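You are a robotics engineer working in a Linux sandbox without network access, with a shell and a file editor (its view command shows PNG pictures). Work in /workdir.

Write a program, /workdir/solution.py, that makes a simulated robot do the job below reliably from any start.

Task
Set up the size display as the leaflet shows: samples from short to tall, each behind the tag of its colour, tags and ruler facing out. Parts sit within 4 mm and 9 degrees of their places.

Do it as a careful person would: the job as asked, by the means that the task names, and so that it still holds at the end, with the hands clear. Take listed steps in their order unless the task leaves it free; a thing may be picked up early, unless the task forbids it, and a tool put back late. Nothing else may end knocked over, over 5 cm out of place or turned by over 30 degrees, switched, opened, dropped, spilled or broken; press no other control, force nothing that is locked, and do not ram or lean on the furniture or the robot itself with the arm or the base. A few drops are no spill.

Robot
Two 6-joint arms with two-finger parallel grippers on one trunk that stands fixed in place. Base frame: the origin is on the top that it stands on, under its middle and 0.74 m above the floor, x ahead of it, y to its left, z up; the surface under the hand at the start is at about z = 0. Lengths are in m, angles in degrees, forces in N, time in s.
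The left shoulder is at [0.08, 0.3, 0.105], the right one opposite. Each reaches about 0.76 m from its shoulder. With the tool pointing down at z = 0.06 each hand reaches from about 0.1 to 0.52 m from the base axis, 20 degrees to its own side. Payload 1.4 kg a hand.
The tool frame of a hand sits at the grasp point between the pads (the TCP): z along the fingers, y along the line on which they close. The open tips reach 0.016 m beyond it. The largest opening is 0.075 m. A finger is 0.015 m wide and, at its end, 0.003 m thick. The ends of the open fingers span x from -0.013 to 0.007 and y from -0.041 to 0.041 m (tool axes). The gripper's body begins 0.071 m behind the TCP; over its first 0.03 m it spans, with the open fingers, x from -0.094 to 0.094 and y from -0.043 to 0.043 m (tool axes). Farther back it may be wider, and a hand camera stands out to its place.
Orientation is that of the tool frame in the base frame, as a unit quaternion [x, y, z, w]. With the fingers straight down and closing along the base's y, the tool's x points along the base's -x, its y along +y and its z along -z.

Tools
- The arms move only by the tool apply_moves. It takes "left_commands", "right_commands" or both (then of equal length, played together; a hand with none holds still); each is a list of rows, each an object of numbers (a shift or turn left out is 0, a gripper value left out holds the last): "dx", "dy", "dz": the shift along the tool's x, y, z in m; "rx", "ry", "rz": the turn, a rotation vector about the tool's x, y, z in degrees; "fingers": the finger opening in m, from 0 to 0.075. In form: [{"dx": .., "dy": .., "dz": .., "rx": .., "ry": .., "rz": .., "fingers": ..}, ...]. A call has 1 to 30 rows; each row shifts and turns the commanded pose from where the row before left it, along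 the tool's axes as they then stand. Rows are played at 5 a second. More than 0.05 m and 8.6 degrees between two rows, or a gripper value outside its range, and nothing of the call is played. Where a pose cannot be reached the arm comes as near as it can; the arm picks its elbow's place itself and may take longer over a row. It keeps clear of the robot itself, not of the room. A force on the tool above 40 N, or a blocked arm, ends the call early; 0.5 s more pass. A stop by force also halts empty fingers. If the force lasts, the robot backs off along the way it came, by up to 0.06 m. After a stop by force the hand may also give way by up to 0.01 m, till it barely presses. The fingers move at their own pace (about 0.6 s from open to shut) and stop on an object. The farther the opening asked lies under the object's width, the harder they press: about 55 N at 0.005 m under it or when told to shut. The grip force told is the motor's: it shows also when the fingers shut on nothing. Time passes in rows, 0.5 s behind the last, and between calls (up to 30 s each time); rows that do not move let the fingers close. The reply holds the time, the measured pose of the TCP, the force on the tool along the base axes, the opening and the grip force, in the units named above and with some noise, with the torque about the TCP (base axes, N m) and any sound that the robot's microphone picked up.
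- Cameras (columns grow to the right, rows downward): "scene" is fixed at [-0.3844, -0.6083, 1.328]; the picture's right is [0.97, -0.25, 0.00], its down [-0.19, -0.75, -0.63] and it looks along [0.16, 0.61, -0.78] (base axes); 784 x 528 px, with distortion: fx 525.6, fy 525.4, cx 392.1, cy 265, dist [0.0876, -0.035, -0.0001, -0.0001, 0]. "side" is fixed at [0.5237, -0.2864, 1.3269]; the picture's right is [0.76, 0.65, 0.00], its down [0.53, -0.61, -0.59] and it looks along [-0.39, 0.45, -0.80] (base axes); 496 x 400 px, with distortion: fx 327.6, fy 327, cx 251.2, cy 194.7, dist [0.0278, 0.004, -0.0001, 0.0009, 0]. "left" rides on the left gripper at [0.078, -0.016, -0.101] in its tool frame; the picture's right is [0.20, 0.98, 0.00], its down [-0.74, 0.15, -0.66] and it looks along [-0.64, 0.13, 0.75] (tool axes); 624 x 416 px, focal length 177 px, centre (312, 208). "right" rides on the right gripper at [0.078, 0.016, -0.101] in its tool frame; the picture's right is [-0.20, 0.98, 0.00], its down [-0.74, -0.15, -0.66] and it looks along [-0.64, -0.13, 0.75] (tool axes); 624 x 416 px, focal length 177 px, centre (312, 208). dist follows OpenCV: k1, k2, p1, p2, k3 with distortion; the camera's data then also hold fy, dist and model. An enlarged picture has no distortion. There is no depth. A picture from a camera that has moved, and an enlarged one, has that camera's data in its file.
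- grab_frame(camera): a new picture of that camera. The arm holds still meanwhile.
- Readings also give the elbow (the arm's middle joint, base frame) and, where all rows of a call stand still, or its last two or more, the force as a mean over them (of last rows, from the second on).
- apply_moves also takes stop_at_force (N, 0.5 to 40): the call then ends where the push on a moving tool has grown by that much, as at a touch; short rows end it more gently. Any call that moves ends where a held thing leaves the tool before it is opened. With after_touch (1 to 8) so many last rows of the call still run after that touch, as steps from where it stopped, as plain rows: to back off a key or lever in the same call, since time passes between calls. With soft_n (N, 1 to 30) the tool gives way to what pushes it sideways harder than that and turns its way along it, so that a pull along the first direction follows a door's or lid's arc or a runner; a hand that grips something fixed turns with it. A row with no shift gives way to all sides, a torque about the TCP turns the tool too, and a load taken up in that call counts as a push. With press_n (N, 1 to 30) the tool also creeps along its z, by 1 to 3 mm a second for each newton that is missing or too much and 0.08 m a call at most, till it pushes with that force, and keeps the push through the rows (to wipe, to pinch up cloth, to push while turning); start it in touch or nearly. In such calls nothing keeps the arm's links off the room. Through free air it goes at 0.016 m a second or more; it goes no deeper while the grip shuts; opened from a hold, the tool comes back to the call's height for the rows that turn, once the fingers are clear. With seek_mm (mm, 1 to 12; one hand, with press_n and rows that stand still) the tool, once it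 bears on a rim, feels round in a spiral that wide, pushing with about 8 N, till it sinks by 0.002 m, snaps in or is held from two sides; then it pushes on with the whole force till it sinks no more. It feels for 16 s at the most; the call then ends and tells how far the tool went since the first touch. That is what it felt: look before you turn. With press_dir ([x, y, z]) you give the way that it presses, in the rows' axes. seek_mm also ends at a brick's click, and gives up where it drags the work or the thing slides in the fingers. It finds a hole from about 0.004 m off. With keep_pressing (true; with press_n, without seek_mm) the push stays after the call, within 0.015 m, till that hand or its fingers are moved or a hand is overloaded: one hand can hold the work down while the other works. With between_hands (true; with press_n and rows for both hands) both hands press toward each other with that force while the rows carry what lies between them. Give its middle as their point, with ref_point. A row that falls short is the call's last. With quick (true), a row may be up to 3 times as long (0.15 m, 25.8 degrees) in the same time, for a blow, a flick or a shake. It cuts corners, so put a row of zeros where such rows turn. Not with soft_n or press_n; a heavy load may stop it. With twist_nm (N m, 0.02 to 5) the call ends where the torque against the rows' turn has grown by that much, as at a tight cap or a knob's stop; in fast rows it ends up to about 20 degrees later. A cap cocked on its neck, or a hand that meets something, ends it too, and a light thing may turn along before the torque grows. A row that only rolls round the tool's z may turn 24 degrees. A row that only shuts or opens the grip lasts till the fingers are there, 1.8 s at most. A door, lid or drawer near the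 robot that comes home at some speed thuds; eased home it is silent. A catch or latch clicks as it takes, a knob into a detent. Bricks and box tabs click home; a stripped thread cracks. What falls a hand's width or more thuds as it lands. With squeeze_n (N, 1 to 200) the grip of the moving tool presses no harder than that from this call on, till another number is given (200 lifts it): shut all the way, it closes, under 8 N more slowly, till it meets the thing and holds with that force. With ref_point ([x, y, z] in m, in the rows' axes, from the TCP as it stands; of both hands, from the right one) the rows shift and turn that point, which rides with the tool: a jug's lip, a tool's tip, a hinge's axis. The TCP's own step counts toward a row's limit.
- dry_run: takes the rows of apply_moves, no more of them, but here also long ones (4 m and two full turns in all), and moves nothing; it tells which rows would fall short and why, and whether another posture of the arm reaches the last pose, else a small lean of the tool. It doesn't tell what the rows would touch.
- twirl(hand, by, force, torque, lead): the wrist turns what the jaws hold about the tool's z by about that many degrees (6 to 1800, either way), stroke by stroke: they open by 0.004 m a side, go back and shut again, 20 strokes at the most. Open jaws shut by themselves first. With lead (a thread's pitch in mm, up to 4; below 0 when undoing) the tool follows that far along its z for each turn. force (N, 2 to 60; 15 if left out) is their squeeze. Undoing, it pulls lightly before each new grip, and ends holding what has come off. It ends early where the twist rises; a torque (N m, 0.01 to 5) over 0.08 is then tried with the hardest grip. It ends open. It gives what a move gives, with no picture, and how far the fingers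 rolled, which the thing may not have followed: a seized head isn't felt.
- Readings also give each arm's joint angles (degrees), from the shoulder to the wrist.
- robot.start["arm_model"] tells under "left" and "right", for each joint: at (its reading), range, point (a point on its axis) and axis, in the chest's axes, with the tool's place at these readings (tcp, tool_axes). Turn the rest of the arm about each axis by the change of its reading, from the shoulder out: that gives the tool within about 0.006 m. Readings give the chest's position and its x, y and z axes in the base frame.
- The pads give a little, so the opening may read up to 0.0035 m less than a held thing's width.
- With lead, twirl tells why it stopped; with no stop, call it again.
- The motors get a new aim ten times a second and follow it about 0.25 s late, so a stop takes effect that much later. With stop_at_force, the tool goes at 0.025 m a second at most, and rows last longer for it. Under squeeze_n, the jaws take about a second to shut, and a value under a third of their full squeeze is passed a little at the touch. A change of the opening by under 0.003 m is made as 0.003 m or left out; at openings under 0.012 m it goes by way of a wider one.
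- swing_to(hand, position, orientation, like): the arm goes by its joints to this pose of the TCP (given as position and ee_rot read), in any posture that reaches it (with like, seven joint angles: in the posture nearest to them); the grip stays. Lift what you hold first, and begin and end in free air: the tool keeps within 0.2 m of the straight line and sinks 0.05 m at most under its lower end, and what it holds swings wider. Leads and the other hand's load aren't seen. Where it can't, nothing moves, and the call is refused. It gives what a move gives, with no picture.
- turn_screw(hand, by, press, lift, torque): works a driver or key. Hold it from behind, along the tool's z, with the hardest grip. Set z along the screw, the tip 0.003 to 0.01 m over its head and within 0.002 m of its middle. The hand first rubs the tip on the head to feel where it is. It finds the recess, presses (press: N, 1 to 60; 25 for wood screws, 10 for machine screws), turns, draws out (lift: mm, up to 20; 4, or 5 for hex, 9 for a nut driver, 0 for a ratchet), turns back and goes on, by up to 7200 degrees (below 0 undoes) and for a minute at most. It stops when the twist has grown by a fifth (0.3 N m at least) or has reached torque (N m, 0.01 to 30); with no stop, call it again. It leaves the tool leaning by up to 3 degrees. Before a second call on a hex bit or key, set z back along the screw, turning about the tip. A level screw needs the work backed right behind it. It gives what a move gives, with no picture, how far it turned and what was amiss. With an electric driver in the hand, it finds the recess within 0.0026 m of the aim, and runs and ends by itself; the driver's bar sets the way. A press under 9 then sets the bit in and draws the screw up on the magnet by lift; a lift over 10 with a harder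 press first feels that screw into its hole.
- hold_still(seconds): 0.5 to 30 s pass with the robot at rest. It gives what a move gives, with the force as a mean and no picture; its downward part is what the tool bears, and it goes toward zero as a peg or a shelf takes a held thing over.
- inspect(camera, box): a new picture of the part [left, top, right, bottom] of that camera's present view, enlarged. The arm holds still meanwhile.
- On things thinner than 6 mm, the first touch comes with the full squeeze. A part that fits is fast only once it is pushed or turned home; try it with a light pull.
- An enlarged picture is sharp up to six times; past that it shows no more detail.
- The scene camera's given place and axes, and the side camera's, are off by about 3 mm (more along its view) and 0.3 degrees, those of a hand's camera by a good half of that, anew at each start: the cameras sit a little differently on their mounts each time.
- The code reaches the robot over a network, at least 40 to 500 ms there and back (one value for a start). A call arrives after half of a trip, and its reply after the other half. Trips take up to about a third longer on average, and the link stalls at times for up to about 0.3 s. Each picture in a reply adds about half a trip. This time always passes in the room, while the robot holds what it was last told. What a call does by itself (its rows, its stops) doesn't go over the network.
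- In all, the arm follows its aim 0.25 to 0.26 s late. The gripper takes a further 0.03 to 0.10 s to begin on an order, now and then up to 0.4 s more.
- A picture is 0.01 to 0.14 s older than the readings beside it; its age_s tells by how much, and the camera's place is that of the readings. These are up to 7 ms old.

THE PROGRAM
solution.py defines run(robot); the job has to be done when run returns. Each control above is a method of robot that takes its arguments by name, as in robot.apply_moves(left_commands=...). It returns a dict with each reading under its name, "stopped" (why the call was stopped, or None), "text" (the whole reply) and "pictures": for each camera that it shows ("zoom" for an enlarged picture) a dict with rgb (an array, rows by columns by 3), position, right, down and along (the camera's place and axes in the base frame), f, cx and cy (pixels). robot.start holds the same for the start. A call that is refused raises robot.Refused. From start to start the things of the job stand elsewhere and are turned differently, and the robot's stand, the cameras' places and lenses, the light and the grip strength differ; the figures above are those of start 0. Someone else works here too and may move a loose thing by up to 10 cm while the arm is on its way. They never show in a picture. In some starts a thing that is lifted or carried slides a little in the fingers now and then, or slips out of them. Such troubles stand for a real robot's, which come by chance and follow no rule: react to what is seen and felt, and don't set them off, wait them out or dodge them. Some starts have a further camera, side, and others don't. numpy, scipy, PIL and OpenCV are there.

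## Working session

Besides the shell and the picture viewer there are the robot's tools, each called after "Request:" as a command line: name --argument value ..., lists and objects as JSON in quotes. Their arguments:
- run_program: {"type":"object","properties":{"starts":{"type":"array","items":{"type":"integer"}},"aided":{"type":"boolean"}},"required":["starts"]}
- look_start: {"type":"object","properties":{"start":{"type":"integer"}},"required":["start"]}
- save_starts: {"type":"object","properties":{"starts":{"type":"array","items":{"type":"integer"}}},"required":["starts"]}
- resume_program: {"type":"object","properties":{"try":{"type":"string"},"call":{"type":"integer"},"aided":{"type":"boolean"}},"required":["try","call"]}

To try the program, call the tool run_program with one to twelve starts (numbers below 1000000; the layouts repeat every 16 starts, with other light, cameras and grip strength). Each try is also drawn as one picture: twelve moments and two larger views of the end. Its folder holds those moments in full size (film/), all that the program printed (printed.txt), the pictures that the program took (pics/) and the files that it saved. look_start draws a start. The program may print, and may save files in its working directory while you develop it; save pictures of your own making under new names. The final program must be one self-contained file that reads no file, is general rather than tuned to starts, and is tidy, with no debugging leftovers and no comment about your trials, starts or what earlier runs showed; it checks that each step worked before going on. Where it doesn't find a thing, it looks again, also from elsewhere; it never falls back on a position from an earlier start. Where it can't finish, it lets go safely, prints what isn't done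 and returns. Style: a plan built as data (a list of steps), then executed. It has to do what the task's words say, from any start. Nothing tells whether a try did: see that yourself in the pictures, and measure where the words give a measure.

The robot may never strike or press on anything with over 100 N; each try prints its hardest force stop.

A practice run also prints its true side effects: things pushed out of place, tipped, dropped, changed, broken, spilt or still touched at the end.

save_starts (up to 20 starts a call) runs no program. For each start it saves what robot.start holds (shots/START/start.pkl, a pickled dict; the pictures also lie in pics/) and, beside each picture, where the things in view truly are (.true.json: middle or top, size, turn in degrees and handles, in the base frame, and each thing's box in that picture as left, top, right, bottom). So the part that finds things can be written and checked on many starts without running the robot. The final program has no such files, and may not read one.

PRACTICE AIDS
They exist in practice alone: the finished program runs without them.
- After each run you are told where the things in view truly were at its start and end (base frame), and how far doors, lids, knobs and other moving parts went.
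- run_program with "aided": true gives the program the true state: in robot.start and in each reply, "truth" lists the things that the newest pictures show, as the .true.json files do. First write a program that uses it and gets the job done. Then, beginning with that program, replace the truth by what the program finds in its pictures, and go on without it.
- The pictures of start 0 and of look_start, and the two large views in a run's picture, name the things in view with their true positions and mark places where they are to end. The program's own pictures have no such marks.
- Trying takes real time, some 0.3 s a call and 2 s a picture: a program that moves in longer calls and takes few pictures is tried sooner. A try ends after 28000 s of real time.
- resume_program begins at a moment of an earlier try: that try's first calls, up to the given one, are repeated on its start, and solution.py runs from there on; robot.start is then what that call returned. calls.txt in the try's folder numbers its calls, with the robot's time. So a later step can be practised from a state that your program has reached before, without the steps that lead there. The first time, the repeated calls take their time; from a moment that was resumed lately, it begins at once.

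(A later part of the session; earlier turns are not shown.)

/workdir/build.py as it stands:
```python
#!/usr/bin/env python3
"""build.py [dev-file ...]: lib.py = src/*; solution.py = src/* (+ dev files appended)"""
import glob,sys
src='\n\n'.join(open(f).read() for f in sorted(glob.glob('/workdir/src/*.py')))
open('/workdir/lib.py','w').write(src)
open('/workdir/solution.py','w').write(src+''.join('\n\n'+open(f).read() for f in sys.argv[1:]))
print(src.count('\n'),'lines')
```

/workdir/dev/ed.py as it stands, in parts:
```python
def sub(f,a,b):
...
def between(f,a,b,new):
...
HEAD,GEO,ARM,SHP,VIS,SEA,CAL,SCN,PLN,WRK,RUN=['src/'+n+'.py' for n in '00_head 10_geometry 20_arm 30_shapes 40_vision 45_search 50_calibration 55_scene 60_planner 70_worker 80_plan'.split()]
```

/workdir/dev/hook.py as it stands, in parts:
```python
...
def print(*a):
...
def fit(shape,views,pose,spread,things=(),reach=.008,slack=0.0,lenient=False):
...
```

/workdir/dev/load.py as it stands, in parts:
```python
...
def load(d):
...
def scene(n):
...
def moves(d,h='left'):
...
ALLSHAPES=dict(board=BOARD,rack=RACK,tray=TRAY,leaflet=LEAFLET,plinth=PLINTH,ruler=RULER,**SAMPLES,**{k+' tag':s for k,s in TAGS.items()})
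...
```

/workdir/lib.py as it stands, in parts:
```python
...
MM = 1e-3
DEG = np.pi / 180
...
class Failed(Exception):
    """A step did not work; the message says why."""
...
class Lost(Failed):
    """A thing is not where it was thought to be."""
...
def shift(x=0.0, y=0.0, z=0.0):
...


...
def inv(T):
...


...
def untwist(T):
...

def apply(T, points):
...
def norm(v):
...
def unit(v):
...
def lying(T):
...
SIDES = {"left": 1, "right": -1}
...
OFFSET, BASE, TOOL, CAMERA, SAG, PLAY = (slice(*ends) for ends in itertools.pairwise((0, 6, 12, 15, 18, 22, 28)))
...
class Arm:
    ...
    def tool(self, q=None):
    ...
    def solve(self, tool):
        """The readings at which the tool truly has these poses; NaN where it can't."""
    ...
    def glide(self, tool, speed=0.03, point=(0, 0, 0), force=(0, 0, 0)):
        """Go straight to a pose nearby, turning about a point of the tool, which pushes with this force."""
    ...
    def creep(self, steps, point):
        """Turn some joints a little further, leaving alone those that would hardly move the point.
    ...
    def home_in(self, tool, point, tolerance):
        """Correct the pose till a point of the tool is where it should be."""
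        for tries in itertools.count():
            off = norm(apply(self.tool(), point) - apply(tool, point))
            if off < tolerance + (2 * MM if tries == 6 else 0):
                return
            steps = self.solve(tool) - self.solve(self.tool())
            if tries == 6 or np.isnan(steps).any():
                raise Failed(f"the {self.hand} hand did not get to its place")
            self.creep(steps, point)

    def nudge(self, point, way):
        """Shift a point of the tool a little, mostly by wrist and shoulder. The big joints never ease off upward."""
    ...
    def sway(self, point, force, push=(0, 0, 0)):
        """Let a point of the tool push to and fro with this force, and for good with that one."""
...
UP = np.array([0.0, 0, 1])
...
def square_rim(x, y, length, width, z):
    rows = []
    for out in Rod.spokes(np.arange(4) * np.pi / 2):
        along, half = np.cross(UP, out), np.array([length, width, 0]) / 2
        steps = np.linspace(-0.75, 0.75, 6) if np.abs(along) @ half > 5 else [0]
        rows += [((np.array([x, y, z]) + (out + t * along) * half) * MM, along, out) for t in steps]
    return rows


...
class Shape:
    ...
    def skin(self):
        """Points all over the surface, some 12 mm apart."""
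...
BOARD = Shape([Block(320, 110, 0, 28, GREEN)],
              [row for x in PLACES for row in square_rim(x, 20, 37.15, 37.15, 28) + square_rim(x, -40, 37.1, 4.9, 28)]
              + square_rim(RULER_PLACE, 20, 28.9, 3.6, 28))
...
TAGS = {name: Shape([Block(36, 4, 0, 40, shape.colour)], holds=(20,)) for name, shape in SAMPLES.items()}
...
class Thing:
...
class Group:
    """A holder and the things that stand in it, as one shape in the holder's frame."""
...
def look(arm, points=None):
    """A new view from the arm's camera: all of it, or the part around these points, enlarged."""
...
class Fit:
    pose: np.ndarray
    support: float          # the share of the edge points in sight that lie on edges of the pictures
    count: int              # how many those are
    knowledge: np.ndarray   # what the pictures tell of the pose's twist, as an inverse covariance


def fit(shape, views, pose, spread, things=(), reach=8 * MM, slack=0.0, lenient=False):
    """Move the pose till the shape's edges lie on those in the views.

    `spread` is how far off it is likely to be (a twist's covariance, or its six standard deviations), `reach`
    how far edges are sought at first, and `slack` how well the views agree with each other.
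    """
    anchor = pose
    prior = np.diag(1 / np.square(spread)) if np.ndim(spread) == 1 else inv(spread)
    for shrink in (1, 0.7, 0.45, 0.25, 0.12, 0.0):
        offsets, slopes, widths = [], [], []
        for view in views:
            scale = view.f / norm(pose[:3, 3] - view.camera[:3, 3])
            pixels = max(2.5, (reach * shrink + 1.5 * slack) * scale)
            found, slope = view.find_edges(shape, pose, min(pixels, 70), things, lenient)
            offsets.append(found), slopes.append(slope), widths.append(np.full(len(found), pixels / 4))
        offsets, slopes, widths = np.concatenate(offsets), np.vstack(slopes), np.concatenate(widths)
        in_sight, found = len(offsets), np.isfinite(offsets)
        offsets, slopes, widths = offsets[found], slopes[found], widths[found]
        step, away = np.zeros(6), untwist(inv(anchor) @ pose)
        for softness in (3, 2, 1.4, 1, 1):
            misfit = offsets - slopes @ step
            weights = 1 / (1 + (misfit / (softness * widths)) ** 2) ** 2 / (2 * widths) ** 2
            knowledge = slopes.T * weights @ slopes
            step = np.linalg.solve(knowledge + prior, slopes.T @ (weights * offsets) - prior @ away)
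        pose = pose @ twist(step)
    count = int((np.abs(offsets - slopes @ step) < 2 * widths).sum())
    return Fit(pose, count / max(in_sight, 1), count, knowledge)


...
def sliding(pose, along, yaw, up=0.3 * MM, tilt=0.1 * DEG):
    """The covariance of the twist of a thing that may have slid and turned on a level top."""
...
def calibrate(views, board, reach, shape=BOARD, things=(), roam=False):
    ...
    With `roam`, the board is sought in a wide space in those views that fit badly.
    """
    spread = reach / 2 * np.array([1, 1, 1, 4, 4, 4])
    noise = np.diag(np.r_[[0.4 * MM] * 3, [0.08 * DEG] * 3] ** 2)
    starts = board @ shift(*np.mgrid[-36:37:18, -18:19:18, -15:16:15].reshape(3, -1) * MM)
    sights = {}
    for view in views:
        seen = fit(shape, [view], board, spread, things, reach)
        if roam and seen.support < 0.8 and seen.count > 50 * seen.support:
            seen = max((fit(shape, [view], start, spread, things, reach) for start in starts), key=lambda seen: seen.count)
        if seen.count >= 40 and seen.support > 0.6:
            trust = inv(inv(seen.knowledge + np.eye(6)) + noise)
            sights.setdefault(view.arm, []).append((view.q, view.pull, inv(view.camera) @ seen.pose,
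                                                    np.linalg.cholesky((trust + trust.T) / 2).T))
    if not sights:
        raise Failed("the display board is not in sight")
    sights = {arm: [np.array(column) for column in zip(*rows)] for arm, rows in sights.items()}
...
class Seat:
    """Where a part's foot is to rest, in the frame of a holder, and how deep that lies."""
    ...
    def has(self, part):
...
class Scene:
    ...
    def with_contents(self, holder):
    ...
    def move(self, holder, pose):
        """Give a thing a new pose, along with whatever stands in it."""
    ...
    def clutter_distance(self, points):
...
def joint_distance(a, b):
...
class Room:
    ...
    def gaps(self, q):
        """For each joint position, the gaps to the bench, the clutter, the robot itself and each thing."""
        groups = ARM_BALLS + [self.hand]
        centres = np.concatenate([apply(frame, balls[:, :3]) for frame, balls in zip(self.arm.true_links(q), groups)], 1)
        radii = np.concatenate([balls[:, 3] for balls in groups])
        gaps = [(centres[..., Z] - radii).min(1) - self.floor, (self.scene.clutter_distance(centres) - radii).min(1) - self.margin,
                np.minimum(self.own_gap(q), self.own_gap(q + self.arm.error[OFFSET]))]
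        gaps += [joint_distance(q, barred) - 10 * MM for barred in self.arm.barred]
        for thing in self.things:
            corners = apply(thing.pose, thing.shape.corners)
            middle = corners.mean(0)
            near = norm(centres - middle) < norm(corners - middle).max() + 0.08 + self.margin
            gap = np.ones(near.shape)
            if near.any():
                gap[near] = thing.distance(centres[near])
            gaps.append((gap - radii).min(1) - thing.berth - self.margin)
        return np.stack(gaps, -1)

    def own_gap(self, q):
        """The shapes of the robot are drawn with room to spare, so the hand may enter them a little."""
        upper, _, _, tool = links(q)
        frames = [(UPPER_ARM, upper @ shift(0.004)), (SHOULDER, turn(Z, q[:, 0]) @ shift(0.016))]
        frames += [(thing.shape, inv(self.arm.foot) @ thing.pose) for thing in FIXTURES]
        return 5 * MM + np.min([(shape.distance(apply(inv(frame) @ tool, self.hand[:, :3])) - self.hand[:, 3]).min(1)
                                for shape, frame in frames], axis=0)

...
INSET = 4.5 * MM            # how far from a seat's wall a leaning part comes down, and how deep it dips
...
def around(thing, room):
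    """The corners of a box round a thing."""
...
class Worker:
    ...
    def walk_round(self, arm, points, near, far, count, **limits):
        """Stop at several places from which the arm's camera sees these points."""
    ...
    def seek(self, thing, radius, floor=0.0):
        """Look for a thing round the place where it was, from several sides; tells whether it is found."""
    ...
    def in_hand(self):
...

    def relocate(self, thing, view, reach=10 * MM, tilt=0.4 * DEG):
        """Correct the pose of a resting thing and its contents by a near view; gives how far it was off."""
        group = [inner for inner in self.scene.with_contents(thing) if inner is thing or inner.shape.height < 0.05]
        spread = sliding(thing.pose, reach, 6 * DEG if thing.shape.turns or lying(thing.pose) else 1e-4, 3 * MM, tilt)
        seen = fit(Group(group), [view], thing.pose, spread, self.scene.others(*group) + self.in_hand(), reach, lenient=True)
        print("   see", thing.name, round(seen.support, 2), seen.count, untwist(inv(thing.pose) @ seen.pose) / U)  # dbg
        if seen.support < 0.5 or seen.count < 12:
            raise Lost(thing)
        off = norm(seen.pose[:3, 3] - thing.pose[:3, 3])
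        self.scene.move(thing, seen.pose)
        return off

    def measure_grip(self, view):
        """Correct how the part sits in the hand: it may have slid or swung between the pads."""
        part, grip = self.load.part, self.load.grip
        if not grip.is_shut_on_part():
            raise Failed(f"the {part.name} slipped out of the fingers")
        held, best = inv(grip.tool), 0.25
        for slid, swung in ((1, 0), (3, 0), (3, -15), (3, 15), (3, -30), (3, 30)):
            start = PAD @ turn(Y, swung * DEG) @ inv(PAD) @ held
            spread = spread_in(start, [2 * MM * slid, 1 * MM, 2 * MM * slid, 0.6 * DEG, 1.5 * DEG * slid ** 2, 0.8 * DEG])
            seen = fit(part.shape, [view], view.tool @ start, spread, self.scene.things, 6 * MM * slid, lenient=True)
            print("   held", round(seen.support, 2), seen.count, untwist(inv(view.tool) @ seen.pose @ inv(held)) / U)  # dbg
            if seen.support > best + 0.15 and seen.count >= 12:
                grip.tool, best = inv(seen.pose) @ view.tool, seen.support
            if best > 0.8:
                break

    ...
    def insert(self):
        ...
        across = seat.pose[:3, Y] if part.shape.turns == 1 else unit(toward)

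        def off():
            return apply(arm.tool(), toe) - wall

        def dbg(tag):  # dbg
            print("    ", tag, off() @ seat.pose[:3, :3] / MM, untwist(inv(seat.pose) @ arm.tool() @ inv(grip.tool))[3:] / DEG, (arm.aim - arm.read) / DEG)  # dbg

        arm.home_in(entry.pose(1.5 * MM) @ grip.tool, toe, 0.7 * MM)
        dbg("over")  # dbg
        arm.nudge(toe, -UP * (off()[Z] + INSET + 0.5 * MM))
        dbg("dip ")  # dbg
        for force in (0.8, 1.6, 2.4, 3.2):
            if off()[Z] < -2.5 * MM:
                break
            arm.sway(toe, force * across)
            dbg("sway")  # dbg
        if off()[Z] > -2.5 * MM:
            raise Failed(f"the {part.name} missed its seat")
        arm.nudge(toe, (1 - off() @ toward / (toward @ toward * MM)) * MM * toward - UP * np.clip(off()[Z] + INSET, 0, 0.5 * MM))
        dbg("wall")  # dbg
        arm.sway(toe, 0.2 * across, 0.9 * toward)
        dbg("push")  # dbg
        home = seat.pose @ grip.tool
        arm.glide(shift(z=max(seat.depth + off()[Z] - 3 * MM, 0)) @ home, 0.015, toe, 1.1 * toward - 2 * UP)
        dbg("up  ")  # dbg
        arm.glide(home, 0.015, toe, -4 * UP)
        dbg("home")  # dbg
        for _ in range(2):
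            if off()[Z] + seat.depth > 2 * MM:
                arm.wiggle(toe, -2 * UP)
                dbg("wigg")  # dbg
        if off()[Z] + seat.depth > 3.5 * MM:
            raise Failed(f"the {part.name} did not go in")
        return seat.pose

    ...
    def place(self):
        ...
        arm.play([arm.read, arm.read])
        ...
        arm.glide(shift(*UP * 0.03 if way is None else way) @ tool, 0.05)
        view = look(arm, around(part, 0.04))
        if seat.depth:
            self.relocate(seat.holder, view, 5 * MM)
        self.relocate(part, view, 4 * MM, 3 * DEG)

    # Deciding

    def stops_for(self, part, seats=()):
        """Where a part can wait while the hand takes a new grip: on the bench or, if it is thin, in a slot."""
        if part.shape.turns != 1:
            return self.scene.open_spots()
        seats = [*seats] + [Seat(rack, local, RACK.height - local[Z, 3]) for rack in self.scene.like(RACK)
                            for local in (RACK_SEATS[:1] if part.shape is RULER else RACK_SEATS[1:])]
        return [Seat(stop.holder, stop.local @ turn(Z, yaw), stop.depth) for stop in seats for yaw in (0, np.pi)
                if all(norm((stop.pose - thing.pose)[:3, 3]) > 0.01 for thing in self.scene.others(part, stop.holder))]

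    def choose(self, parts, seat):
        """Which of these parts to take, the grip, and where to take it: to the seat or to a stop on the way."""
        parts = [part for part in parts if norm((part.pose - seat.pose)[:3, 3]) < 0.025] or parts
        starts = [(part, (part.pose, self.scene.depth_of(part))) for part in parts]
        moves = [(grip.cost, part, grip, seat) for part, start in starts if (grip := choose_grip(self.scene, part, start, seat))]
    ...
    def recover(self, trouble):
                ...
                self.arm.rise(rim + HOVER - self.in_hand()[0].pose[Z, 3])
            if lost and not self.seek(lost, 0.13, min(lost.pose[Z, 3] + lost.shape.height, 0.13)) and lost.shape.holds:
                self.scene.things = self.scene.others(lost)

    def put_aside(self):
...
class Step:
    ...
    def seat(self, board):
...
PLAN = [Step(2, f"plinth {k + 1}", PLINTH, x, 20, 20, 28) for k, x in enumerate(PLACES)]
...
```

```bash
cd /workdir/dev; export OMP_NUM_THREADS=1; cat ed.py; cat > /tmp/e1.py <<'E'
from ed import *
# slot ends count more
sub(SHP,'''        steps = np.linspace(-0.75, 0.75, 6) if np.abs(along) @ half > 5 else [0]
''','''        steps = np.linspace(-0.75, 0.75, 6) if np.abs(along) @ half > 5 else [-0.3, 0, 0.3]
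''')
# the fit tells how many points were in sight
sub(VIS,'''    support: float          # the share of the edge points in sight that lie on edges of the pictures
    count: int              # how many those are
    knowledge: np.ndarray   # what the pictures tell of the pose's twist, as an inverse covariance
''','''    sought: int             # how many of the shape's edge points are in sight
    count: int              # how many of them lie on edges of the pictures
    knowledge: np.ndarray   # what the pictures tell of the pose's twist, as an inverse covariance

    @property
    def support(self):
        return self.count / max(self.sought, 1)
''')
sub(VIS,'''    count = int((np.abs(offsets - slopes @ step) < 2 * widths).sum())
    return Fit(pose, count / max(in_sight, 1), count, knowledge)''','''    return Fit(pose, sought, int((np.abs(offsets - slopes @ step) < 2 * widths).sum()), knowledge)''')
sub(VIS,"in_sight, found = len(offsets)","sought, found = len(offsets)")
sub(CAL,"seen.count > 50 * seen.support","seen.sought > 50")
# home_in: height matters less
sub(ARM,'''        """Correct the pose till a point of the tool is where it should be."""
        for tries in itertools.count():
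            off = norm(apply(self.tool(), point) - apply(tool, point))
            if off < tolerance + (2 * MM if tries == 6 else 0):
                return
            steps = self.solve(tool) - self.solve(self.tool())
            if tries == 6 or np.isnan(steps).any():
                raise Failed(f"the {self.hand} hand did not get to its place")
            self.creep(steps, point)
''','''        """Correct the pose till a point of the tool is where it should be; its height matters least."""
        for slack in np.array([0, 0, 0, 0.2, 0.4, 0.7, 1, 1.5, 2]) * MM:
            if norm((apply(self.tool(), point) - apply(tool, point)) * [1, 1, 0.6]) < tolerance + slack:
                return
            steps = self.solve(tool) - self.solve(self.tool())
            if np.isnan(steps).any():
                break
            self.creep(steps, point)
        raise Failed(f"the {self.hand} hand did not get to its place")
''')
# barred postures rule out their like
sub(PLN,'''        gaps = [(centres[..., Z] - radii).min(1) - self.floor, (self.scene.clutter_distance(centres) - radii).min(1) - self.margin,
                np.minimum(self.own_gap(q), self.own_gap(q + self.arm.error[OFFSET]))]
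        gaps += [joint_distance(q, barred) - 10 * MM for barred in self.arm.barred]
''','''        gaps = [(centres[..., Z] - radii).min(1) - self.floor, (self.scene.clutter_distance(centres) - radii).min(1) - self.margin,
                self.body_gap(q)]
''')
sub(PLN,'''    def own_gap(self, q):
        """The shapes of the robot are drawn with room to spare, so the hand may enter them a little."""
''','''    def body_gap(self, q):
        """The gap to the robot itself. Round a barred position, all that come as near to the body are ruled out."""
        gap = drawn = np.minimum(self.drawn_gap(q), self.drawn_gap(q + self.arm.error[OFFSET]))
        for barred in self.arm.barred:
            away, limit = joint_distance(q, barred), min(self.drawn_gap(barred[None])[0], 12 * MM)
            gap = np.min([gap, away - 8 * MM, np.maximum(drawn - limit, away - 50 * MM)], axis=0)
        return gap

    def drawn_gap(self, q):
        """The shapes of the robot are drawn with room to spare, so the hand may enter them a little."""
''')
between(WRK,'    def relocate(self, thing','    def measure_grip','''    def measure(self, thing, view, reach, tilt=0.4 * DEG):
        """The pose of a resting thing in a near view. The low things that stand in it help to tell."""
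        group = [inner for inner in self.scene.with_contents(thing) if inner is thing or inner.shape.height < 0.05]
        spread = sliding(thing.pose, reach, 6 * DEG if thing.shape.turns or lying(thing.pose) else 1e-4, 3 * MM, tilt)
        others, is_part = self.scene.others(*group) + self.in_hand(), bool(thing.shape.holds)
        fits = [fit(Group(group), [view], thing.pose @ shift(x), spread, others, reach, lenient=thing.shape.turns != 1 or not is_part)
                for x in ((0,) if is_part else (0, -6 * MM, 6 * MM))]
        seen = max(fits, key=lambda seen: seen.count * seen.support ** 2 * (1.05 if seen is fits[0] else 1))
        print("   see", thing.name, round(seen.support, 2), seen.count, untwist(inv(thing.pose) @ seen.pose) / U, fits.index(seen))  # dbg
        if seen.count < 0.5 * seen.sought or (is_part and seen.count < 12):
            raise Lost(thing)
        return seen.pose if seen.count >= 12 else thing.pose

    def relocate(self, thing, view, reach=10 * MM):
        """Correct the pose of a resting thing and its contents; gives how far it was off."""
        before = thing.pose
        self.scene.move(thing, self.measure(thing, view, reach))
        return norm((thing.pose - before)[:3, 3])

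''')
between(WRK,'        arm.home_in(entry.pose(1.5 * MM)','        home = seat.pose @ grip.tool','''        def dip(aside):
            over = shift(*aside * across) @ entry.pose(1.5 * MM) @ grip.tool
            if aside:
                arm.glide(shift(z=1.5 * MM) @ over)
            arm.home_in(over, toe, 0.7 * MM)
            dbg("over")  # dbg
            for _ in range(2):
                arm.nudge(toe, -UP * (off()[Z] + INSET + 0.5 * MM))
                dbg("dip ")  # dbg
                if off()[Z] < -2.5 * MM or abs(off() @ across - aside) > 2 * MM and part.shape.turns == 1:
                    break
            return off()[Z] < -2.5 * MM

        if not any(dip(aside * MM) for aside in (0, 1.2, -1.2)):
            raise Failed(f"the {part.name} missed its seat")
        arm.nudge(toe, (1 - off() @ toward / (toward @ toward * MM)) * MM * toward - UP * np.clip(off()[Z] + INSET, 0, 0.5 * MM))
        dbg("wall")  # dbg
        for _ in range(2):
            arm.sway(toe, 0.2 * across, 0.9 * toward)
            dbg("push")  # dbg
            if off() @ unit(toward) > -2 * MM:
                break
''')
sub(WRK,'''        if off()[Z] + seat.depth > 3.5 * MM:
''','''        if off()[Z] + seat.depth > 3.5 * MM or norm(off()[:2]) > 9 * MM:
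''')
sub(WRK,'''        view = look(arm, around(part, 0.04))
        if seat.depth:
            self.relocate(seat.holder, view, 5 * MM)
        self.relocate(part, view, 4 * MM, 3 * DEG)
''','''        if seat.depth:
            self.confirm(part, seat)
        else:
            self.relocate(part, look(arm, around(part, 0.04)))

    def confirm(self, part, seat):
        """Look whether a part is in its seat: from where the hand is, then from other sides."""
        pose, points = None, apply(part.pose, part.shape.skin[part.shape.skin[:, Z] > seat.depth])
        for _ in itertools.chain([None], self.walk_round(self.arm, points, 0.15, 0.25, 3)):
            view = look(self.arm, around(part, 0.04))
            with suppress(Lost):
                self.relocate(seat.holder, view, 6 * MM)
                pose = self.measure(part, view, 4 * MM, 3 * DEG)
                if seat.has(Thing(part.name, part.shape, pose)):
                    return
        if pose is None:
            raise Lost(part)
        part.pose = pose
''')
sub(WRK,'''            if lost and not self.seek(lost, 0.13, min(lost.pose[Z, 3] + lost.shape.height, 0.13)) and lost.shape.holds:
                self.scene.things = self.scene.others(lost)
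''','''            if lost:
                top = max(thing.pose[Z, 3] + thing.shape.height for thing in self.scene.with_contents(lost))
                if not self.seek(lost, 0.13, min(top, 0.1)) and lost.shape.holds:
                    self.scene.things = self.scene.others(lost)
''')
E
python3 /tmp/e1.py 2>&1 || PYTHONPATH=. python3 /tmp/e1.py; cd ..; grep -n "Fit(" src/*; python3 build.py dev/hook.py
```

```text
def sub(f,a,b):
    f='/workdir/'+f;s=open(f).read();assert s.count(a)==1,(f,s.count(a),a);open(f,'w').write(s.replace(a,b))
def between(f,a,b,new):
    f='/workdir/'+f;s=open(f).read();assert s.count(a)==1,(f,s.count(a),a);i=s.index(a);j=s.index(b,i+1) if b else len(s);open(f,'w').write(s[:i]+new+s[j:])
HEAD,GEO,ARM,SHP,VIS,SEA,CAL,SCN,PLN,WRK,RUN=['src/'+n+'.py' for n in '00_head 10_geometry 20_arm 30_shapes 40_vision 45_search 50_calibration 55_scene 60_planner 70_worker 80_plan'.split()]
Traceback (most recent call last):
  File "/tmp/e1.py", line 1, in <module>
    from ed import *
ModuleNotFoundError: No module named 'ed'
src/40_vision.py:189:    return Fit(pose, sought, int((np.abs(offsets - slopes @ step) < 2 * widths).sum()), knowledge)
src/45_search.py:65:        return Fit(pose, 0, 0, np.zeros((6, 6)))
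1934 lines
```

```bash
cd /workdir/dev; export OMP_NUM_THREADS=1; cat > t_conf.py <<'E'
from load import *
def nominal(shape,P): 
    s=min((s for s in PLAN if s.shape is shape),key=lambda s:abs(s.x*MM-P[0,3]));return shift(s.x*MM,s.y*MM,s.floor*MM),s
for run in sys.argv[1:]:
  F=fits('/workdir/runs/'+run);out=[]
  for f,g in zip(F,F[1:]):
    if f['call']!=g['call'] or isinstance(f['shape'],str) or f['shape'][0][0]!='board' or g['who'] not in('relocate','measure') or isinstance(g['shape'],str) or g['shape'][0][0]=='board': continue
    v,shape,things=f['make']();G=Group([shape.members[0]]+[Thing('p',t.shape,nominal(t.shape,t.pose)[0]) for t in shape.members[1:]])
    R=[fit(G,[v],f['start']@shift(x*MM),sliding(f['start'],6*MM,6*DEG,3*MM,.4*DEG),things,6*MM,lenient=True) for x in (0,-6,6)];b=max(R,key=lambda s:s.count*s.support**2)
    name=g['shape'][0][0];sh=ALLSHAPES[name];loc,step=nominal(sh,inv(f['pose'])@g['start']);P=b.pose@loc
    oth=[Thing(t.name,t.shape,b.pose@inv(f['pose'])@t.pose) for t in g['make']()[2]]
    o='%d %-8s b%.2f'%(g['call'],name[:4]+name[-3:],b.support)
    for len_ in (True,False):
        s=fit(sh,[v],P,sliding(P,4*MM,6*DEG if sh.turns else 1e-4,3*MM,3*DEG),oth,4*MM,lenient=len_);o+=' | %.2f %3d %s'%(s.support,s.count,'ok' if Seat(Thing('b',BOARD,b.pose),loc,0).has(Thing('',sh,s.pose)) else 'OFF')
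    out.append(o)
  print(run)
  for k in range(0,len(out),3): print('   '.join(out[k:k+3]))
E
(python3 t_conf.py 019_start104 018_start85 018_start88 > ../tmp/o1.txt &  python3 t_conf.py 019_start98 018_start86 018_start91 >../tmp/o2.txt; wait); cat ../tmp/o1.txt ../tmp/o2.txt
```

```text
019_start104
227 plinnth  b0.92 | 0.99  73 ok | 0.99  73 ok   263 plinnth  b0.84 | 0.87  66 ok | 0.87  66 ok   304 plinnth  b0.84 | 0.82  62 ok | 0.79  60 ok
344 plinnth  b0.89 | 1.00  66 ok | 1.00  66 ok   400 key ght  b0.81 | 0.87  34 ok | 0.82  32 ok   438 pillule  b0.94 | 0.85  46 ok | 0.85  46 ok
487 matcase  b0.94 | 0.93  43 ok | 0.93  43 ok   529 monolar  b0.97 | 0.88  58 ok | 0.67  44 ok   576 ruleler  b0.88 | 0.92  58 ok | 0.02   1 ok
1203 key tag  b0.65 | 0.81  22 ok | 0.00   0 ok   1276 pilltag  b0.92 | 1.00  22 ok | 1.00  22 ok   1313 matctag  b0.83 | 0.93  26 ok | 0.71  20 ok
1353 monotag  b0.81 | 0.92  33 ok | 0.92  33 ok   1396 penltag  b0.86 | 1.00  34 ok | 0.74  25 ok   1472 plinnth  b0.77 | 1.00  22 ok | 1.00  22 ok
1509 penlght  b0.84 | 0.95  71 ok | 0.91  68 ok
018_start85
187 plinnth  b0.79 | 0.99  73 ok | 0.99  73 ok   214 plinnth  b0.89 | 0.99  73 ok | 0.99  73 ok   247 plinnth  b0.91 | 0.97  72 ok | 0.97  72 ok
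277 plinnth  b0.87 | 0.99  73 ok | 0.99  73 ok   311 plinnth  b0.72 | 0.82  59 ok | 0.82  59 ok   346 key ght  b0.86 | 0.88  35 ok | 0.80  32 ok
379 pillule  b0.88 | 0.85  46 ok | 0.78  42 ok   409 matcase  b0.87 | 0.88  44 ok | 0.86  43 ok   442 monolar  b0.93 | 0.88  53 ok | 0.88  53 ok
471 penlght  b0.93 | 0.85  66 ok | 0.76  59 ok   528 ruleler  b0.93 | 1.00  58 ok | 0.72  42 ok   558 key tag  b0.73 | 0.91  31 ok | 0.74  25 ok
591 pilltag  b0.66 | 1.00  32 ok | 0.78  25 ok   627 matctag  b0.73 | 1.00  24 ok | 0.96  23 ok   657 monotag  b0.69 | 1.00  34 ok | 0.76  26 ok
686 penltag  b0.82 | 0.94  32 ok | 0.76  26 ok
018_start88
167 plinnth  b0.92 | 0.97  72 ok | 0.97  72 ok   223 plinnth  b0.89 | 0.99  75 ok | 0.96  73 ok   249 plinnth  b0.78 | 0.92  57 ok | 0.85  53 ok
274 plinnth  b0.85 | 0.99  73 ok | 0.97  72 ok   304 key ght  b0.82 | 0.90  35 ok | 0.80  32 ok   333 pillule  b0.78 | 0.86  48 ok | 0.79  44 ok
363 matcase  b0.87 | 0.92  48 ok | 0.75  39 ok   394 monolar  b0.93 | 0.90  63 ok | 0.76  53 ok   425 penlght  b0.97 | 0.10   9 ok | 0.04   4 ok
474 ruleler  b0.94 | 0.94  59 ok | 0.02   1 ok   554 key tag  b0.80 | 0.97  33 ok | 0.56  19 ok   584 pilltag  b0.76 | 1.00  17 ok | 1.00  17 ok
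619 matctag  b0.88 | 0.97  28 ok | 0.69  20 ok   675 penltag  b0.81 | 0.91  31 ok | 0.68  23 ok
019_start98
269 plinnth  b0.90 | 0.93  70 ok | 0.93  70 ok   309 plinnth  b0.93 | 0.97  72 ok | 0.97  72 ok   367 plinnth  b0.81 | 0.75  47 ok | 0.75  47 ok
407 plinnth  b0.85 | 0.97  60 ok | 0.95  59 ok   450 plinnth  b0.85 | 1.00  72 ok | 1.00  72 ok   491 key ght  b0.92 | 0.88  35 ok | 0.75  30 ok
527 pillule  b0.82 | 1.00  55 ok | 0.98  54 ok   571 matcase  b0.92 | 0.80  37 ok | 0.83  38 ok   611 monolar  b0.73 | 0.89  68 ok | 0.88  67 ok
650 penlght  b0.76 | 0.88  65 ok | 0.73  54 ok   706 ruleler  b1.00 | 1.00  63 ok | 0.46  29 ok   747 key tag  b0.84 | 0.97  33 ok | 0.71  24 ok
781 pilltag  b0.80 | 0.94  32 ok | 0.71  24 ok   822 matctag  b0.64 | 0.97  29 ok | 0.66  19 ok   884 monotag  b0.69 | 0.79  23 ok | 0.69  20 ok
924 penltag  b0.83 | 0.91  31 ok | 0.74  25 ok
018_start86
168 plinnth  b0.92 | 0.95  70 ok | 0.95  70 ok   199 plinnth  b0.90 | 0.98  61 ok | 0.98  61 ok   231 plinnth  b0.93 | 1.00  75 ok | 0.99  74 ok
262 plinnth  b0.80 | 0.90  56 ok | 0.87  54 ok   354 key ght  b0.74 | 0.85  34 ok | 0.72  29 ok   402 pillule  b0.81 | 0.83  45 ok | 0.67  36 ok
449 matcase  b0.79 | 0.86  43 ok | 0.82  41 ok   485 monolar  b0.89 | 0.81  66 ok | 0.79  64 ok   514 penlght  b0.84 | 0.12  10 ok | 0.08   7 ok
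631 key tag  b0.56 | 0.91  31 ok | 0.68  23 ok
018_start91
188 plinnth  b0.92 | 0.96  73 ok | 0.96  73 ok   220 plinnth  b0.83 | 0.99  74 ok | 0.97  73 ok   269 plinnth  b0.88 | 1.00  62 ok | 0.98  61 ok
298 plinnth  b0.95 | 1.00  70 ok | 1.00  70 ok   329 plinnth  b0.91 | 0.99  71 ok | 0.99  71 ok   365 key ght  b0.91 | 0.84  32 ok | 0.50  19 ok
498 pillule  b0.81 | 0.40  21 ok | 0.38  20 ok   563 matcase  b0.81 | 0.90  43 ok | 0.83  40 ok   625 monolar  b0.91 | 0.80  48 ok | 0.73  44 ok
654 penlght  b0.91 | 0.91  73 ok | 0.58  46 ok   688 ruleler  b0.92 | 0.76  25 ok | 0.41  13 ok   722 key tag  b0.85 | 0.82  28 ok | 0.82  28 ok
768 pilltag  b0.72 | 0.93  26 ok | 0.64  18 ok   829 matctag  b0.52 | 0.94  15 ok | 0.88  14 ok   894 monotag  b0.78 | 0.96  22 ok | 0.96  22 ok
923 penltag  b0.92 | 0.97  33 ok | 0.71  24 ok
```

```bash
cd /workdir/dev; export OMP_NUM_THREADS=1; cat > /tmp/e2.py <<'E'
from ed import *
sub(WRK,'''        fits = [fit(Group(group), [view], thing.pose @ shift(x), spread, others, reach, lenient=thing.shape.turns != 1 or not is_part)
''','''        lenient = thing.shape not in TAGS.values()      # by its edges alone, an empty slot would pass for a tag
        fits = [fit(Group(group), [view], thing.pose @ shift(x), spread, others, reach, lenient=lenient)
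''')
E
PYTHONPATH=. python3 /tmp/e2.py; cat > t_tv.py <<'E'
from load import *
for run in sys.argv[1:]:
    d='/workdir/runs/'+run;L=load(d);M={m['i']:m for h in SIDES for m in moves(d,h)};q=None
    for i,(n,kw,r) in enumerate(L[:80]):
        if i in M: q=M[i]['q']
        if n=='grab_frame': print(i,kw['camera'],(q/DEG).round(),sum(t['name']=='size tag' for t in r['truth']),sum(t['name']=='display board' for t in r['truth']),len(r['truth']))
    print([(i,sum(t['name']=='size tag' for t in r.get('truth',[]))) for i,(n,kw,r) in enumerate(L) if n=='grab_frame'][-8:])
    print([ (t['centre'],t['yaw']) for t in [r for n,kw,r in L if n=='grab_frame' and sum(t['name']=='size tag' for t in r.get('truth',[]))>=4][-1]['truth'] if t['name']=='size tag'])
E
python3 t_tv.py 019_start104; ls ../runs/019_start104 ../runs/019_start104/film
```

```text
12 left [-80. -30.  90.  86. -15.  90.] 4 1 16
17 left [-50. -30.  90.  85. -14.  90.] 4 1 16
22 left [-20. -30.  90.  85. -15.  90.] 4 1 16
27 left [ 10. -30.  90.  85. -14.  91.] 4 1 16
32 left [ 40. -30.  90.  85. -15.  90.] 4 1 16
37 left [ 70. -30.  90.  85. -14.  90.] 4 1 16
42 left [100. -31.  90.  85. -15.  91.] 4 1 16
49 left [100. -30.  89.  86.  15. -90.] 4 1 16
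54 left [ 70. -30.  90.  85.  15. -90.] 4 1 16
59 left [ 40. -30.  90.  84.  15. -90.] 4 1 16
64 left [  9. -30.  90.  85.  14. -90.] 4 1 16
69 left [-20. -30.  90.  84.  15. -91.] 4 1 16
74 left [-50. -30.  90.  85.  15. -90.] 4 1 16
79 left [-80. -30.  90.  85.  14. -90.] 4 1 16
[(1624, 4), (1631, 4), (1636, 4), (1641, 4), (1646, 4), (1651, 4), (1656, 4), (1661, 4)]
[([0.511, 0.265, 0.02], 87.0), ([0.495, 0.319, 0.036], 86.0), ([0.498, 0.372, 0.036], 87.0), ([0.501, 0.424, 0.036], 86.0)]
../runs/019_start104:
calls.txt
film
film.png
fits.pkl
log.pkl
notes.pkl
pics
printed.txt
solution.py
trace.txt

../runs/019_start104/film:
00_0s.png
01_59s.png
02_119s.png
03_224s.png
04_409s.png
05_632s.png
06_870s.png
07_1155s.png
08_1430s.png
09_1771s.png
10_2181s.png
11_2562s.png
```

```bash
cd /workdir; python3 build.py dev/hook.py; python3 -c "import solution"
```

```text
1935 lines
```

Request:
run_program --starts '[99,102,107,108,100,103,106]' --aided true

```text
start 99: the program ran to its end; ended at 2115 s after 1538 calls; force stops 0; side effects: size sample2 is still touched; picture: runs/020_start99/film.png
truly, at the start (base frame, m): display board middle [0.342, 0.284, 0.014], turned 83.0 degrees; plinth middle [-0.022, 0.228, 0.014], turned -86.0 degrees; key light middle [0.223, -0.098, 0.027], turned -168.0 degrees; size tag middle [0.168, 0.15, 0.032], turned -85.0 degrees; plinth middle [0.447, 0.491, 0.014], turned 22.0 degrees; pill capsule middle [0.23, 0.178, 0.034], turned -25.0 degrees; size tag middle [0.155, 0.309, 0.032], turned -85.0 degrees; plinth middle [0.049, 0.455, 0.014], turned -159.0 degrees; match case middle [0.235, 0.111, 0.042], turned -3.0 degrees; size tag middle [0.173, 0.097, 0.032], turned -85.0 degrees; plinth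 middle [0.134, 0.511, 0.014], turned -149.0 degrees; monocular middle [0.112, -0.054, 0.05], turned -123.0 degrees; size tag middle [0.16, 0.256, 0.032], turned -85.0 degrees; plinth middle [0.312, 0.488, 0.014], turned -6.0 degrees; penlight middle [0.251, 0.018, 0.066], turned -90.0 degrees; size tag middle [0.164, 0.203, 0.032], turned -85.0 degrees
truly, at the end (base frame, m): display board middle [0.342, 0.284, 0.014], turned 83.0 degrees; short ruler middle [0.153, 0.359, 0.087], turned -85.0 degrees; plinth middle [0.331, 0.359, 0.034], turned -97.0 degrees; key light middle [0.311, 0.201, 0.057], turned -176.0 degrees; size tag middle [0.168, 0.15, 0.032], turned -85.0 degrees; plinth middle [0.337, 0.412, 0.034], turned 83.0 degrees; pill capsule middle [0.318, 0.254, 0.064], turned -18.0 degrees; size tag middle [0.155, 0.309, 0.032], turned -85.0 degrees; plinth middle [0.325, 0.308, 0.034], turned -7.0 degrees; match case middle [0.313, 0.303, 0.112], turned -44.0 degrees; size tag middle [0.173, 0.097, 0.032], turned -85.0 degrees; plinth middle [0.312, 0.201, 0.034], turned 83.0 degrees; monocular middle [0.183, 0.562, 0.05], turned 100.0 degrees; size tag middle [0.16, 0.256, 0.032], turned -85.0 degrees; plinth middle [0.318, 0.254, 0.034], turned -7.0 degrees; penlight middle [0.324, 0.513, 0.061], turned 18.0 degrees
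                                         ~~~~~~~~~~^^^^^^
  File "<string>", line 14, in __eq__
ValueError: The truth value of an array with more than one element is ambiguous. Use a.any() or a.all()

troubles 40

start 102: the program ran to its end; ended at 1352 s after 894 calls; force stops 0; side effects: none; picture: runs/020_start102/film.png
truly, at the start (base frame, m): display board middle [0.44, 0.294, 0.014], turned -99.0 degrees; short ruler middle [0.312, 0.39, 0.087], turned -88.0 degrees; plinth middle [0.275, 0.694, 0.014], turned -135.0 degrees; key light middle [0.305, -0.073, 0.027], turned 106.0 degrees; size tag middle [0.316, 0.181, 0.032], turned -88.0 degrees; plinth middle [0.088, 0.453, 0.014], turned 157.0 degrees; pill capsule middle [0.486, -0.031, 0.034], turned 30.0 degrees; size tag middle [0.311, 0.34, 0.032], turned -88.0 degrees; plinth middle [0.373, 0.53, 0.014], turned 1.0 degrees; match case middle [0.229, 0.161, 0.042], turned 37.0 degrees; size tag middle [0.317, 0.128, 0.032], turned -88.0 degrees; plinth middle [0.559, 0.563, 0.014], turned -91.0 degrees; monocular middle [0.095, 0.084, 0.05], turned 61.0 degrees; size tag middle [0.313, 0.287, 0.032], turned -88.0 degrees; plinth middle [0.349, 0.605, 0.014], turned -159.0 degrees; penlight middle [0.34, 0.054, 0.066], turned -87.0 degrees
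truly, at the end (base frame, m): display board middle [0.44, 0.294, 0.014], turned -99.0 degrees; short ruler middle [0.479, 0.424, 0.091], turned -99.0 degrees; plinth middle [0.472, 0.376, 0.034], turned -99.0 degrees; key light middle [0.472, 0.376, 0.057], turned 141.0 degrees; size tag middle [0.413, 0.384, 0.036], turned -99.0 degrees; plinth middle [0.447, 0.218, 0.034], turned -9.0 degrees; pill capsule middle [0.465, 0.322, 0.06], turned 160.0 degrees; size tag middle [0.405, 0.331, 0.036], turned -99.0 degrees; plinth middle [0.464, 0.323, 0.034], turned -9.0 degrees; match case middle [0.455, 0.272, 0.072], turned 12.0 degrees; size tag middle [0.398, 0.28, 0.036], turned -98.0 degrees; plinth middle [0.439, 0.165, 0.034], turned 171.0 degrees; monocular middle [0.447, 0.218, 0.08], turned 97.0 degrees; size tag middle [0.389, 0.228, 0.036], turned -99.0 degrees; plinth middle [0.456, 0.271, 0.034], turned 81.0 degrees; penlight middle [0.439, 0.165, 0.091], turned -82.0 degrees
Not done: pill capsule, as it is out of reach.
troubles 3

start 107: the program ran to its end; ended at 695 s after 396 calls; force stops 0; side effects: none; picture: runs/020_start107/film.png
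truly, at the start (base frame, m): display board middle [0.364, 0.0, 0.014], turned -93.0 degrees; short ruler middle [0.24, 0.141, 0.087], turned -92.0 degrees; plinth middle [0.141, 0.009, 0.014], turned 127.0 degrees; key light middle [0.256, -0.376, 0.027], turned 38.0 degrees; size tag middle [0.233, -0.067, 0.032], turned -92.0 degrees; plinth middle [0.512, 0.307, 0.014], turned 142.0 degrees; pill capsule middle [0.469, -0.294, 0.034], turned 166.0 degrees; size tag middle [0.237, 0.091, 0.032], turned -92.0 degrees; plinth middle [0.414, 0.258, 0.014], turned -98.0 degrees; match case middle [0.144, -0.067, 0.042], turned -97.0 degrees; size tag middle [0.231, -0.12, 0.032], turned -92.0 degrees; plinth middle [0.213, 0.318, 0.014], turned -86.0 degrees; monocular middle [0.143, -0.177, 0.05], turned -109.0 degrees; size tag middle [0.236, 0.039, 0.032], turned -92.0 degrees; plinth middle [0.48, -0.031, 0.014], turned -85.0 degrees; penlight middle [0.355, -0.245, 0.066], turned -90.0 degrees
truly, at the end (base frame, m): display board middle [0.364, 0.0, 0.014], turned -93.0 degrees; short ruler middle [0.24, 0.141, 0.087], turned -92.0 degrees; plinth middle [0.141, 0.009, 0.014], turned 127.0 degrees; size tag middle [0.233, -0.067, 0.032], turned -92.0 degrees; plinth middle [0.385, 0.031, 0.034], turned 87.0 degrees; pill capsule middle [0.469, -0.294, 0.034], turned 166.0 degrees; size tag middle [0.237, 0.091, 0.032], turned -92.0 degrees; plinth middle [0.388, 0.084, 0.034], turned 177.0 degrees; match case middle [0.144, -0.067, 0.042], turned -97.0 degrees; size tag middle [0.231, -0.12, 0.032], turned -92.0 degrees; plinth middle [0.381, -0.074, 0.034], turned 87.0 degrees; monocular middle [0.143, -0.177, 0.05], turned -109.0 degrees; size tag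 middle [0.236, 0.039, 0.032], turned -92.0 degrees; plinth middle [0.384, -0.022, 0.034], turned -2.0 degrees; penlight middle [0.355, -0.245, 0.066], turned -90.0 degrees; size tag middle [0.234, -0.014, 0.032], turned -92.0 degrees
                                         ~~~~~~~~~~^^^^^^
  File "<string>", line 14, in __eq__
ValueError: The truth value of an array with more than one element is ambiguous. Use a.any() or a.all()

troubles 0

start 108: the program ran to its end; ended at 668 s after 356 calls; force stops 0; side effects: none; picture: runs/020_start108/film.png
truly, at the start (base frame, m): display board middle [0.33, 0.052, 0.014], turned -83.0 degrees; short ruler middle [0.209, 0.182, 0.087], turned -90.0 degrees; plinth middle [0.458, 0.277, 0.014], turned -162.0 degrees; key light middle [0.496, -0.254, 0.027], turned 88.0 degrees; size tag middle [0.207, -0.027, 0.032], turned -90.0 degrees; plinth middle [0.318, 0.31, 0.014], turned -147.0 degrees; pill capsule middle [0.142, -0.065, 0.034], turned 112.0 degrees; size tag middle [0.207, 0.132, 0.032], turned -90.0 degrees; plinth middle [0.091, 0.067, 0.014], turned 64.0 degrees; match case middle [0.087, -0.055, 0.042], turned -2.0 degrees; size tag middle [0.207, -0.08, 0.032], turned -90.0 degrees; plinth middle [0.156, 0.294, 0.014], turned 72.0 degrees; monocular middle [0.173, -0.207, 0.05], turned 13.0 degrees; size tag middle [0.207, 0.079, 0.032], turned -90.0 degrees; plinth middle [0.282, 0.415, 0.014], turned 13.0 degrees; penlight middle [0.305, -0.195, 0.066], turned -90.0 degrees
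truly, at the end (base frame, m): display board middle [0.33, 0.052, 0.014], turned -83.0 degrees; short ruler middle [0.209, 0.182, 0.087], turned -90.0 degrees; plinth middle [0.458, 0.277, 0.014], turned -162.0 degrees; key light middle [0.496, -0.254, 0.027], turned 88.0 degrees; size tag middle [0.207, -0.027, 0.032], turned -90.0 degrees; plinth middle [0.338, 0.139, 0.034], turned -83.0 degrees; pill capsule middle [0.142, -0.065, 0.034], turned 112.0 degrees; size tag middle [0.207, 0.132, 0.032], turned -90.0 degrees; plinth middle [0.352, 0.033, 0.034], turned 7.0 degrees; match case middle [0.087, -0.055, 0.042], turned -2.0 degrees; size tag middle [0.207, -0.08, 0.032], turned -90.0 degrees; plinth middle [0.156, 0.294, 0.014], turned 72.0 degrees; monocular middle [0.173, -0.207, 0.05], turned 13.0 degrees; size tag middle [0.207, 0.079, 0.032], turned -90.0 degrees; plinth middle [0.345, 0.086, 0.034], turned -173.0 degrees; penlight middle [0.305, -0.195, 0.066], turned -90.0 degrees
                                         ~~~~~~~~~~^^^^^^
  File "<string>", line 14, in __eq__
ValueError: The truth value of an array with more than one element is ambiguous. Use a.any() or a.all()

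troubles 0

start 100: the program ran to its end; ended at 1367 s after 828 calls; force stops 0; side effects: none; picture: runs/020_start100/film.png
truly, at the start (base frame, m): display board middle [0.375, 0.28, 0.014], turned -91.0 degrees; short ruler middle [0.24, 0.423, 0.087], turned -88.0 degrees; plinth middle [0.339, 0.585, 0.014], turned 21.0 degrees; key light middle [0.366, -0.066, 0.027], turned 58.0 degrees; size tag middle [0.245, 0.214, 0.032], turned -88.0 degrees; plinth middle [0.438, 0.592, 0.014], turned 155.0 degrees; pill capsule middle [0.092, 0.107, 0.034], turned 40.0 degrees; size tag middle [0.24, 0.373, 0.032], turned -88.0 degrees; plinth middle [0.463, 0.701, 0.014], turned -8.0 degrees; match case middle [0.133, 0.232, 0.042], turned 118.0 degrees; size tag middle [0.246, 0.161, 0.032], turned -88.0 degrees; plinth middle [0.189, 0.666, 0.014], turned -58.0 degrees; monocular middle [0.295, -0.083, 0.05], turned -75.0 degrees; size tag middle [0.242, 0.32, 0.032], turned -88.0 degrees; plinth middle [0.477, 0.511, 0.014], turned -129.0 degrees; penlight middle [0.328, 0.064, 0.066], turned -81.0 degrees
truly, at the end (base frame, m): display board middle [0.375, 0.28, 0.014], turned -91.0 degrees; short ruler middle [0.396, 0.414, 0.091], turned -91.0 degrees; plinth middle [0.395, 0.311, 0.034], turned -91.0 degrees; key light middle [0.395, 0.364, 0.057], turned 73.0 degrees; size tag middle [0.335, 0.365, 0.036], turned -91.0 degrees; plinth middle [0.394, 0.258, 0.034], turned -1.0 degrees; pill capsule middle [0.394, 0.311, 0.064], turned -20.0 degrees; size tag middle [0.335, 0.312, 0.036], turned -91.0 degrees; plinth middle [0.393, 0.153, 0.034], turned 179.0 degrees; match case middle [0.394, 0.258, 0.072], turned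 27.0 degrees; size tag middle [0.334, 0.258, 0.036], turned -91.0 degrees; plinth middle [0.395, 0.364, 0.034], turned 179.0 degrees; monocular middle [0.394, 0.206, 0.08], turned -76.0 degrees; size tag middle [0.334, 0.206, 0.036], turned -91.0 degrees; plinth middle [0.394, 0.206, 0.034], turned 89.0 degrees; penlight middle [0.393, 0.153, 0.091], turned -97.0 degrees
                                         ~~~~~~~~~~^^^^^^
  File "<string>", line 14, in __eq__
ValueError: The truth value of an array with more than one element is ambiguous. Use a.any() or a.all()

troubles 1

start 103: the program ran to its end; ended at 758 s after 461 calls; force stops 0; side effects: none; picture: runs/020_start103/film.png
truly, at the start (base frame, m): display board middle [0.417, 0.235, 0.014], turned -81.0 degrees; short ruler middle [0.234, 0.416, 0.087], turned -77.0 degrees; plinth middle [0.168, 0.265, 0.014], turned 152.0 degrees; key light middle [0.424, -0.145, 0.027], turned 138.0 degrees; size tag middle [0.281, 0.213, 0.032], turned -77.0 degrees; plinth middle [0.55, 0.461, 0.014], turned 101.0 degrees; pill capsule middle [0.136, 0.191, 0.034], turned -112.0 degrees; size tag middle [0.244, 0.367, 0.032], turned -77.0 degrees; plinth middle [0.146, 0.406, 0.014], turned 130.0 degrees; match case middle [0.23, -0.082, 0.042], turned -48.0 degrees; size tag middle [0.293, 0.161, 0.032], turned -77.0 degrees; plinth middle [0.448, 0.567, 0.014], turned 175.0 degrees; monocular middle [0.166, 0.011, 0.05], turned -43.0 degrees; size tag middle [0.256, 0.316, 0.032], turned -77.0 degrees; plinth middle [0.386, 0.515, 0.014], turned 80.0 degrees; penlight middle [0.389, -0.012, 0.066], turned -80.0 degrees
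truly, at the end (base frame, m): display board middle [0.417, 0.235, 0.014], turned -81.0 degrees; plinth middle [0.168, 0.265, 0.014], turned 152.0 degrees; key light middle [0.422, 0.322, 0.057], turned -137.0 degrees; size tag middle [0.281, 0.213, 0.032], turned -77.0 degrees; plinth middle [0.449, 0.165, 0.034], turned 9.0 degrees; pill capsule middle [0.43, 0.269, 0.064], turned -164.0 degrees; size tag middle [0.244, 0.367, 0.032], turned -77.0 degrees; plinth middle [0.44, 0.218, 0.034], turned -81.0 degrees; match case middle [0.23, -0.082, 0.042], turned -48.0 degrees; size tag middle [0.293, 0.161, 0.032], turned -77.0 degrees; plinth middle [0.431, 0.269, 0.034], turned 99.0 degrees; monocular middle [0.166, 0.011, 0.05], turned -43.0 degrees; size tag middle [0.256, 0.316, 0.032], turned -77.0 degrees; plinth middle [0.422, 0.322, 0.034], turned -80.0 degrees; penlight middle [0.389, -0.012, 0.066], turned -80.0 degrees; size tag middle [0.269, 0.264, 0.032], turned -77.0 degrees
                                         ~~~~~~~~~~^^^^^^
  File "<string>", line 14, in __eq__
ValueError: The truth value of an array with more than one element is ambiguous. Use a.any() or a.all()

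troubles 0

start 106: the program ran to its end; ended at 823 s after 524 calls; force stops 0; side effects: size sample2 is still touched; picture: runs/020_start106/film.png
truly, at the start (base frame, m): display board middle [0.394, 0.352, 0.014], turned -99.0 degrees; short ruler middle [0.257, 0.465, 0.087], turned -90.0 degrees; plinth middle [0.285, 0.65, 0.014], turned -75.0 degrees; key light middle [0.386, -0.005, 0.027], turned -176.0 degrees; size tag middle [0.255, 0.256, 0.032], turned -90.0 degrees; plinth middle [0.108, 0.547, 0.014], turned 51.0 degrees; pill capsule middle [0.495, 0.101, 0.034], turned 130.0 degrees; size tag middle [0.255, 0.415, 0.032], turned -90.0 degrees; plinth middle [0.157, 0.246, 0.014], turned -63.0 degrees; match case middle [0.128, 0.128, 0.042], turned 39.0 degrees; size tag middle [0.255, 0.203, 0.032], turned -90.0 degrees; plinth middle [0.368, 0.621, 0.014], turned 21.0 degrees; monocular middle [0.572, 0.074, 0.05], turned -140.0 degrees; plinth middle [0.171, 0.434, 0.014], turned 102.0 degrees; penlight middle [0.355, 0.105, 0.066], turned -90.0 degrees; size tag middle [0.255, 0.309, 0.032], turned -90.0 degrees
truly, at the end (base frame, m): display board middle [0.394, 0.352, 0.014], turned -99.0 degrees; short ruler middle [0.257, 0.465, 0.087], turned -90.0 degrees; plinth middle [0.418, 0.38, 0.034], turned -9.0 degrees; key light middle [0.426, 0.433, 0.057], turned -125.0 degrees; size tag middle [0.255, 0.256, 0.032], turned -90.0 degrees; plinth middle [0.426, 0.433, 0.034], turned 81.0 degrees; pill capsule middle [0.418, 0.38, 0.064], turned 105.0 degrees; size tag middle [0.255, 0.415, 0.032], turned -90.0 degrees; plinth middle [0.395, 0.223, 0.034], turned -9.0 degrees; match case middle [0.402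, 0.322, 0.095], turned -1.0 degrees; size tag middle [0.255, 0.203, 0.032], turned -90.0 degrees; plinth middle [0.411, 0.328, 0.034], turned 82.0 degrees; monocular middle [0.572, 0.074, 0.05], turned -140.0 degrees; plinth middle [0.403, 0.276, 0.034], turned -99.0 degrees; penlight middle [0.355, 0.105, 0.066], turned -90.0 degrees; size tag middle [0.255, 0.309, 0.032], turned -90.0 degrees
                                         ~~~~~~~~~~^^^^^^
  File "<string>", line 14, in __eq__
ValueError: The truth value of an array with more than one element is ambiguous. Use a.any() or a.all()

troubles 1
```

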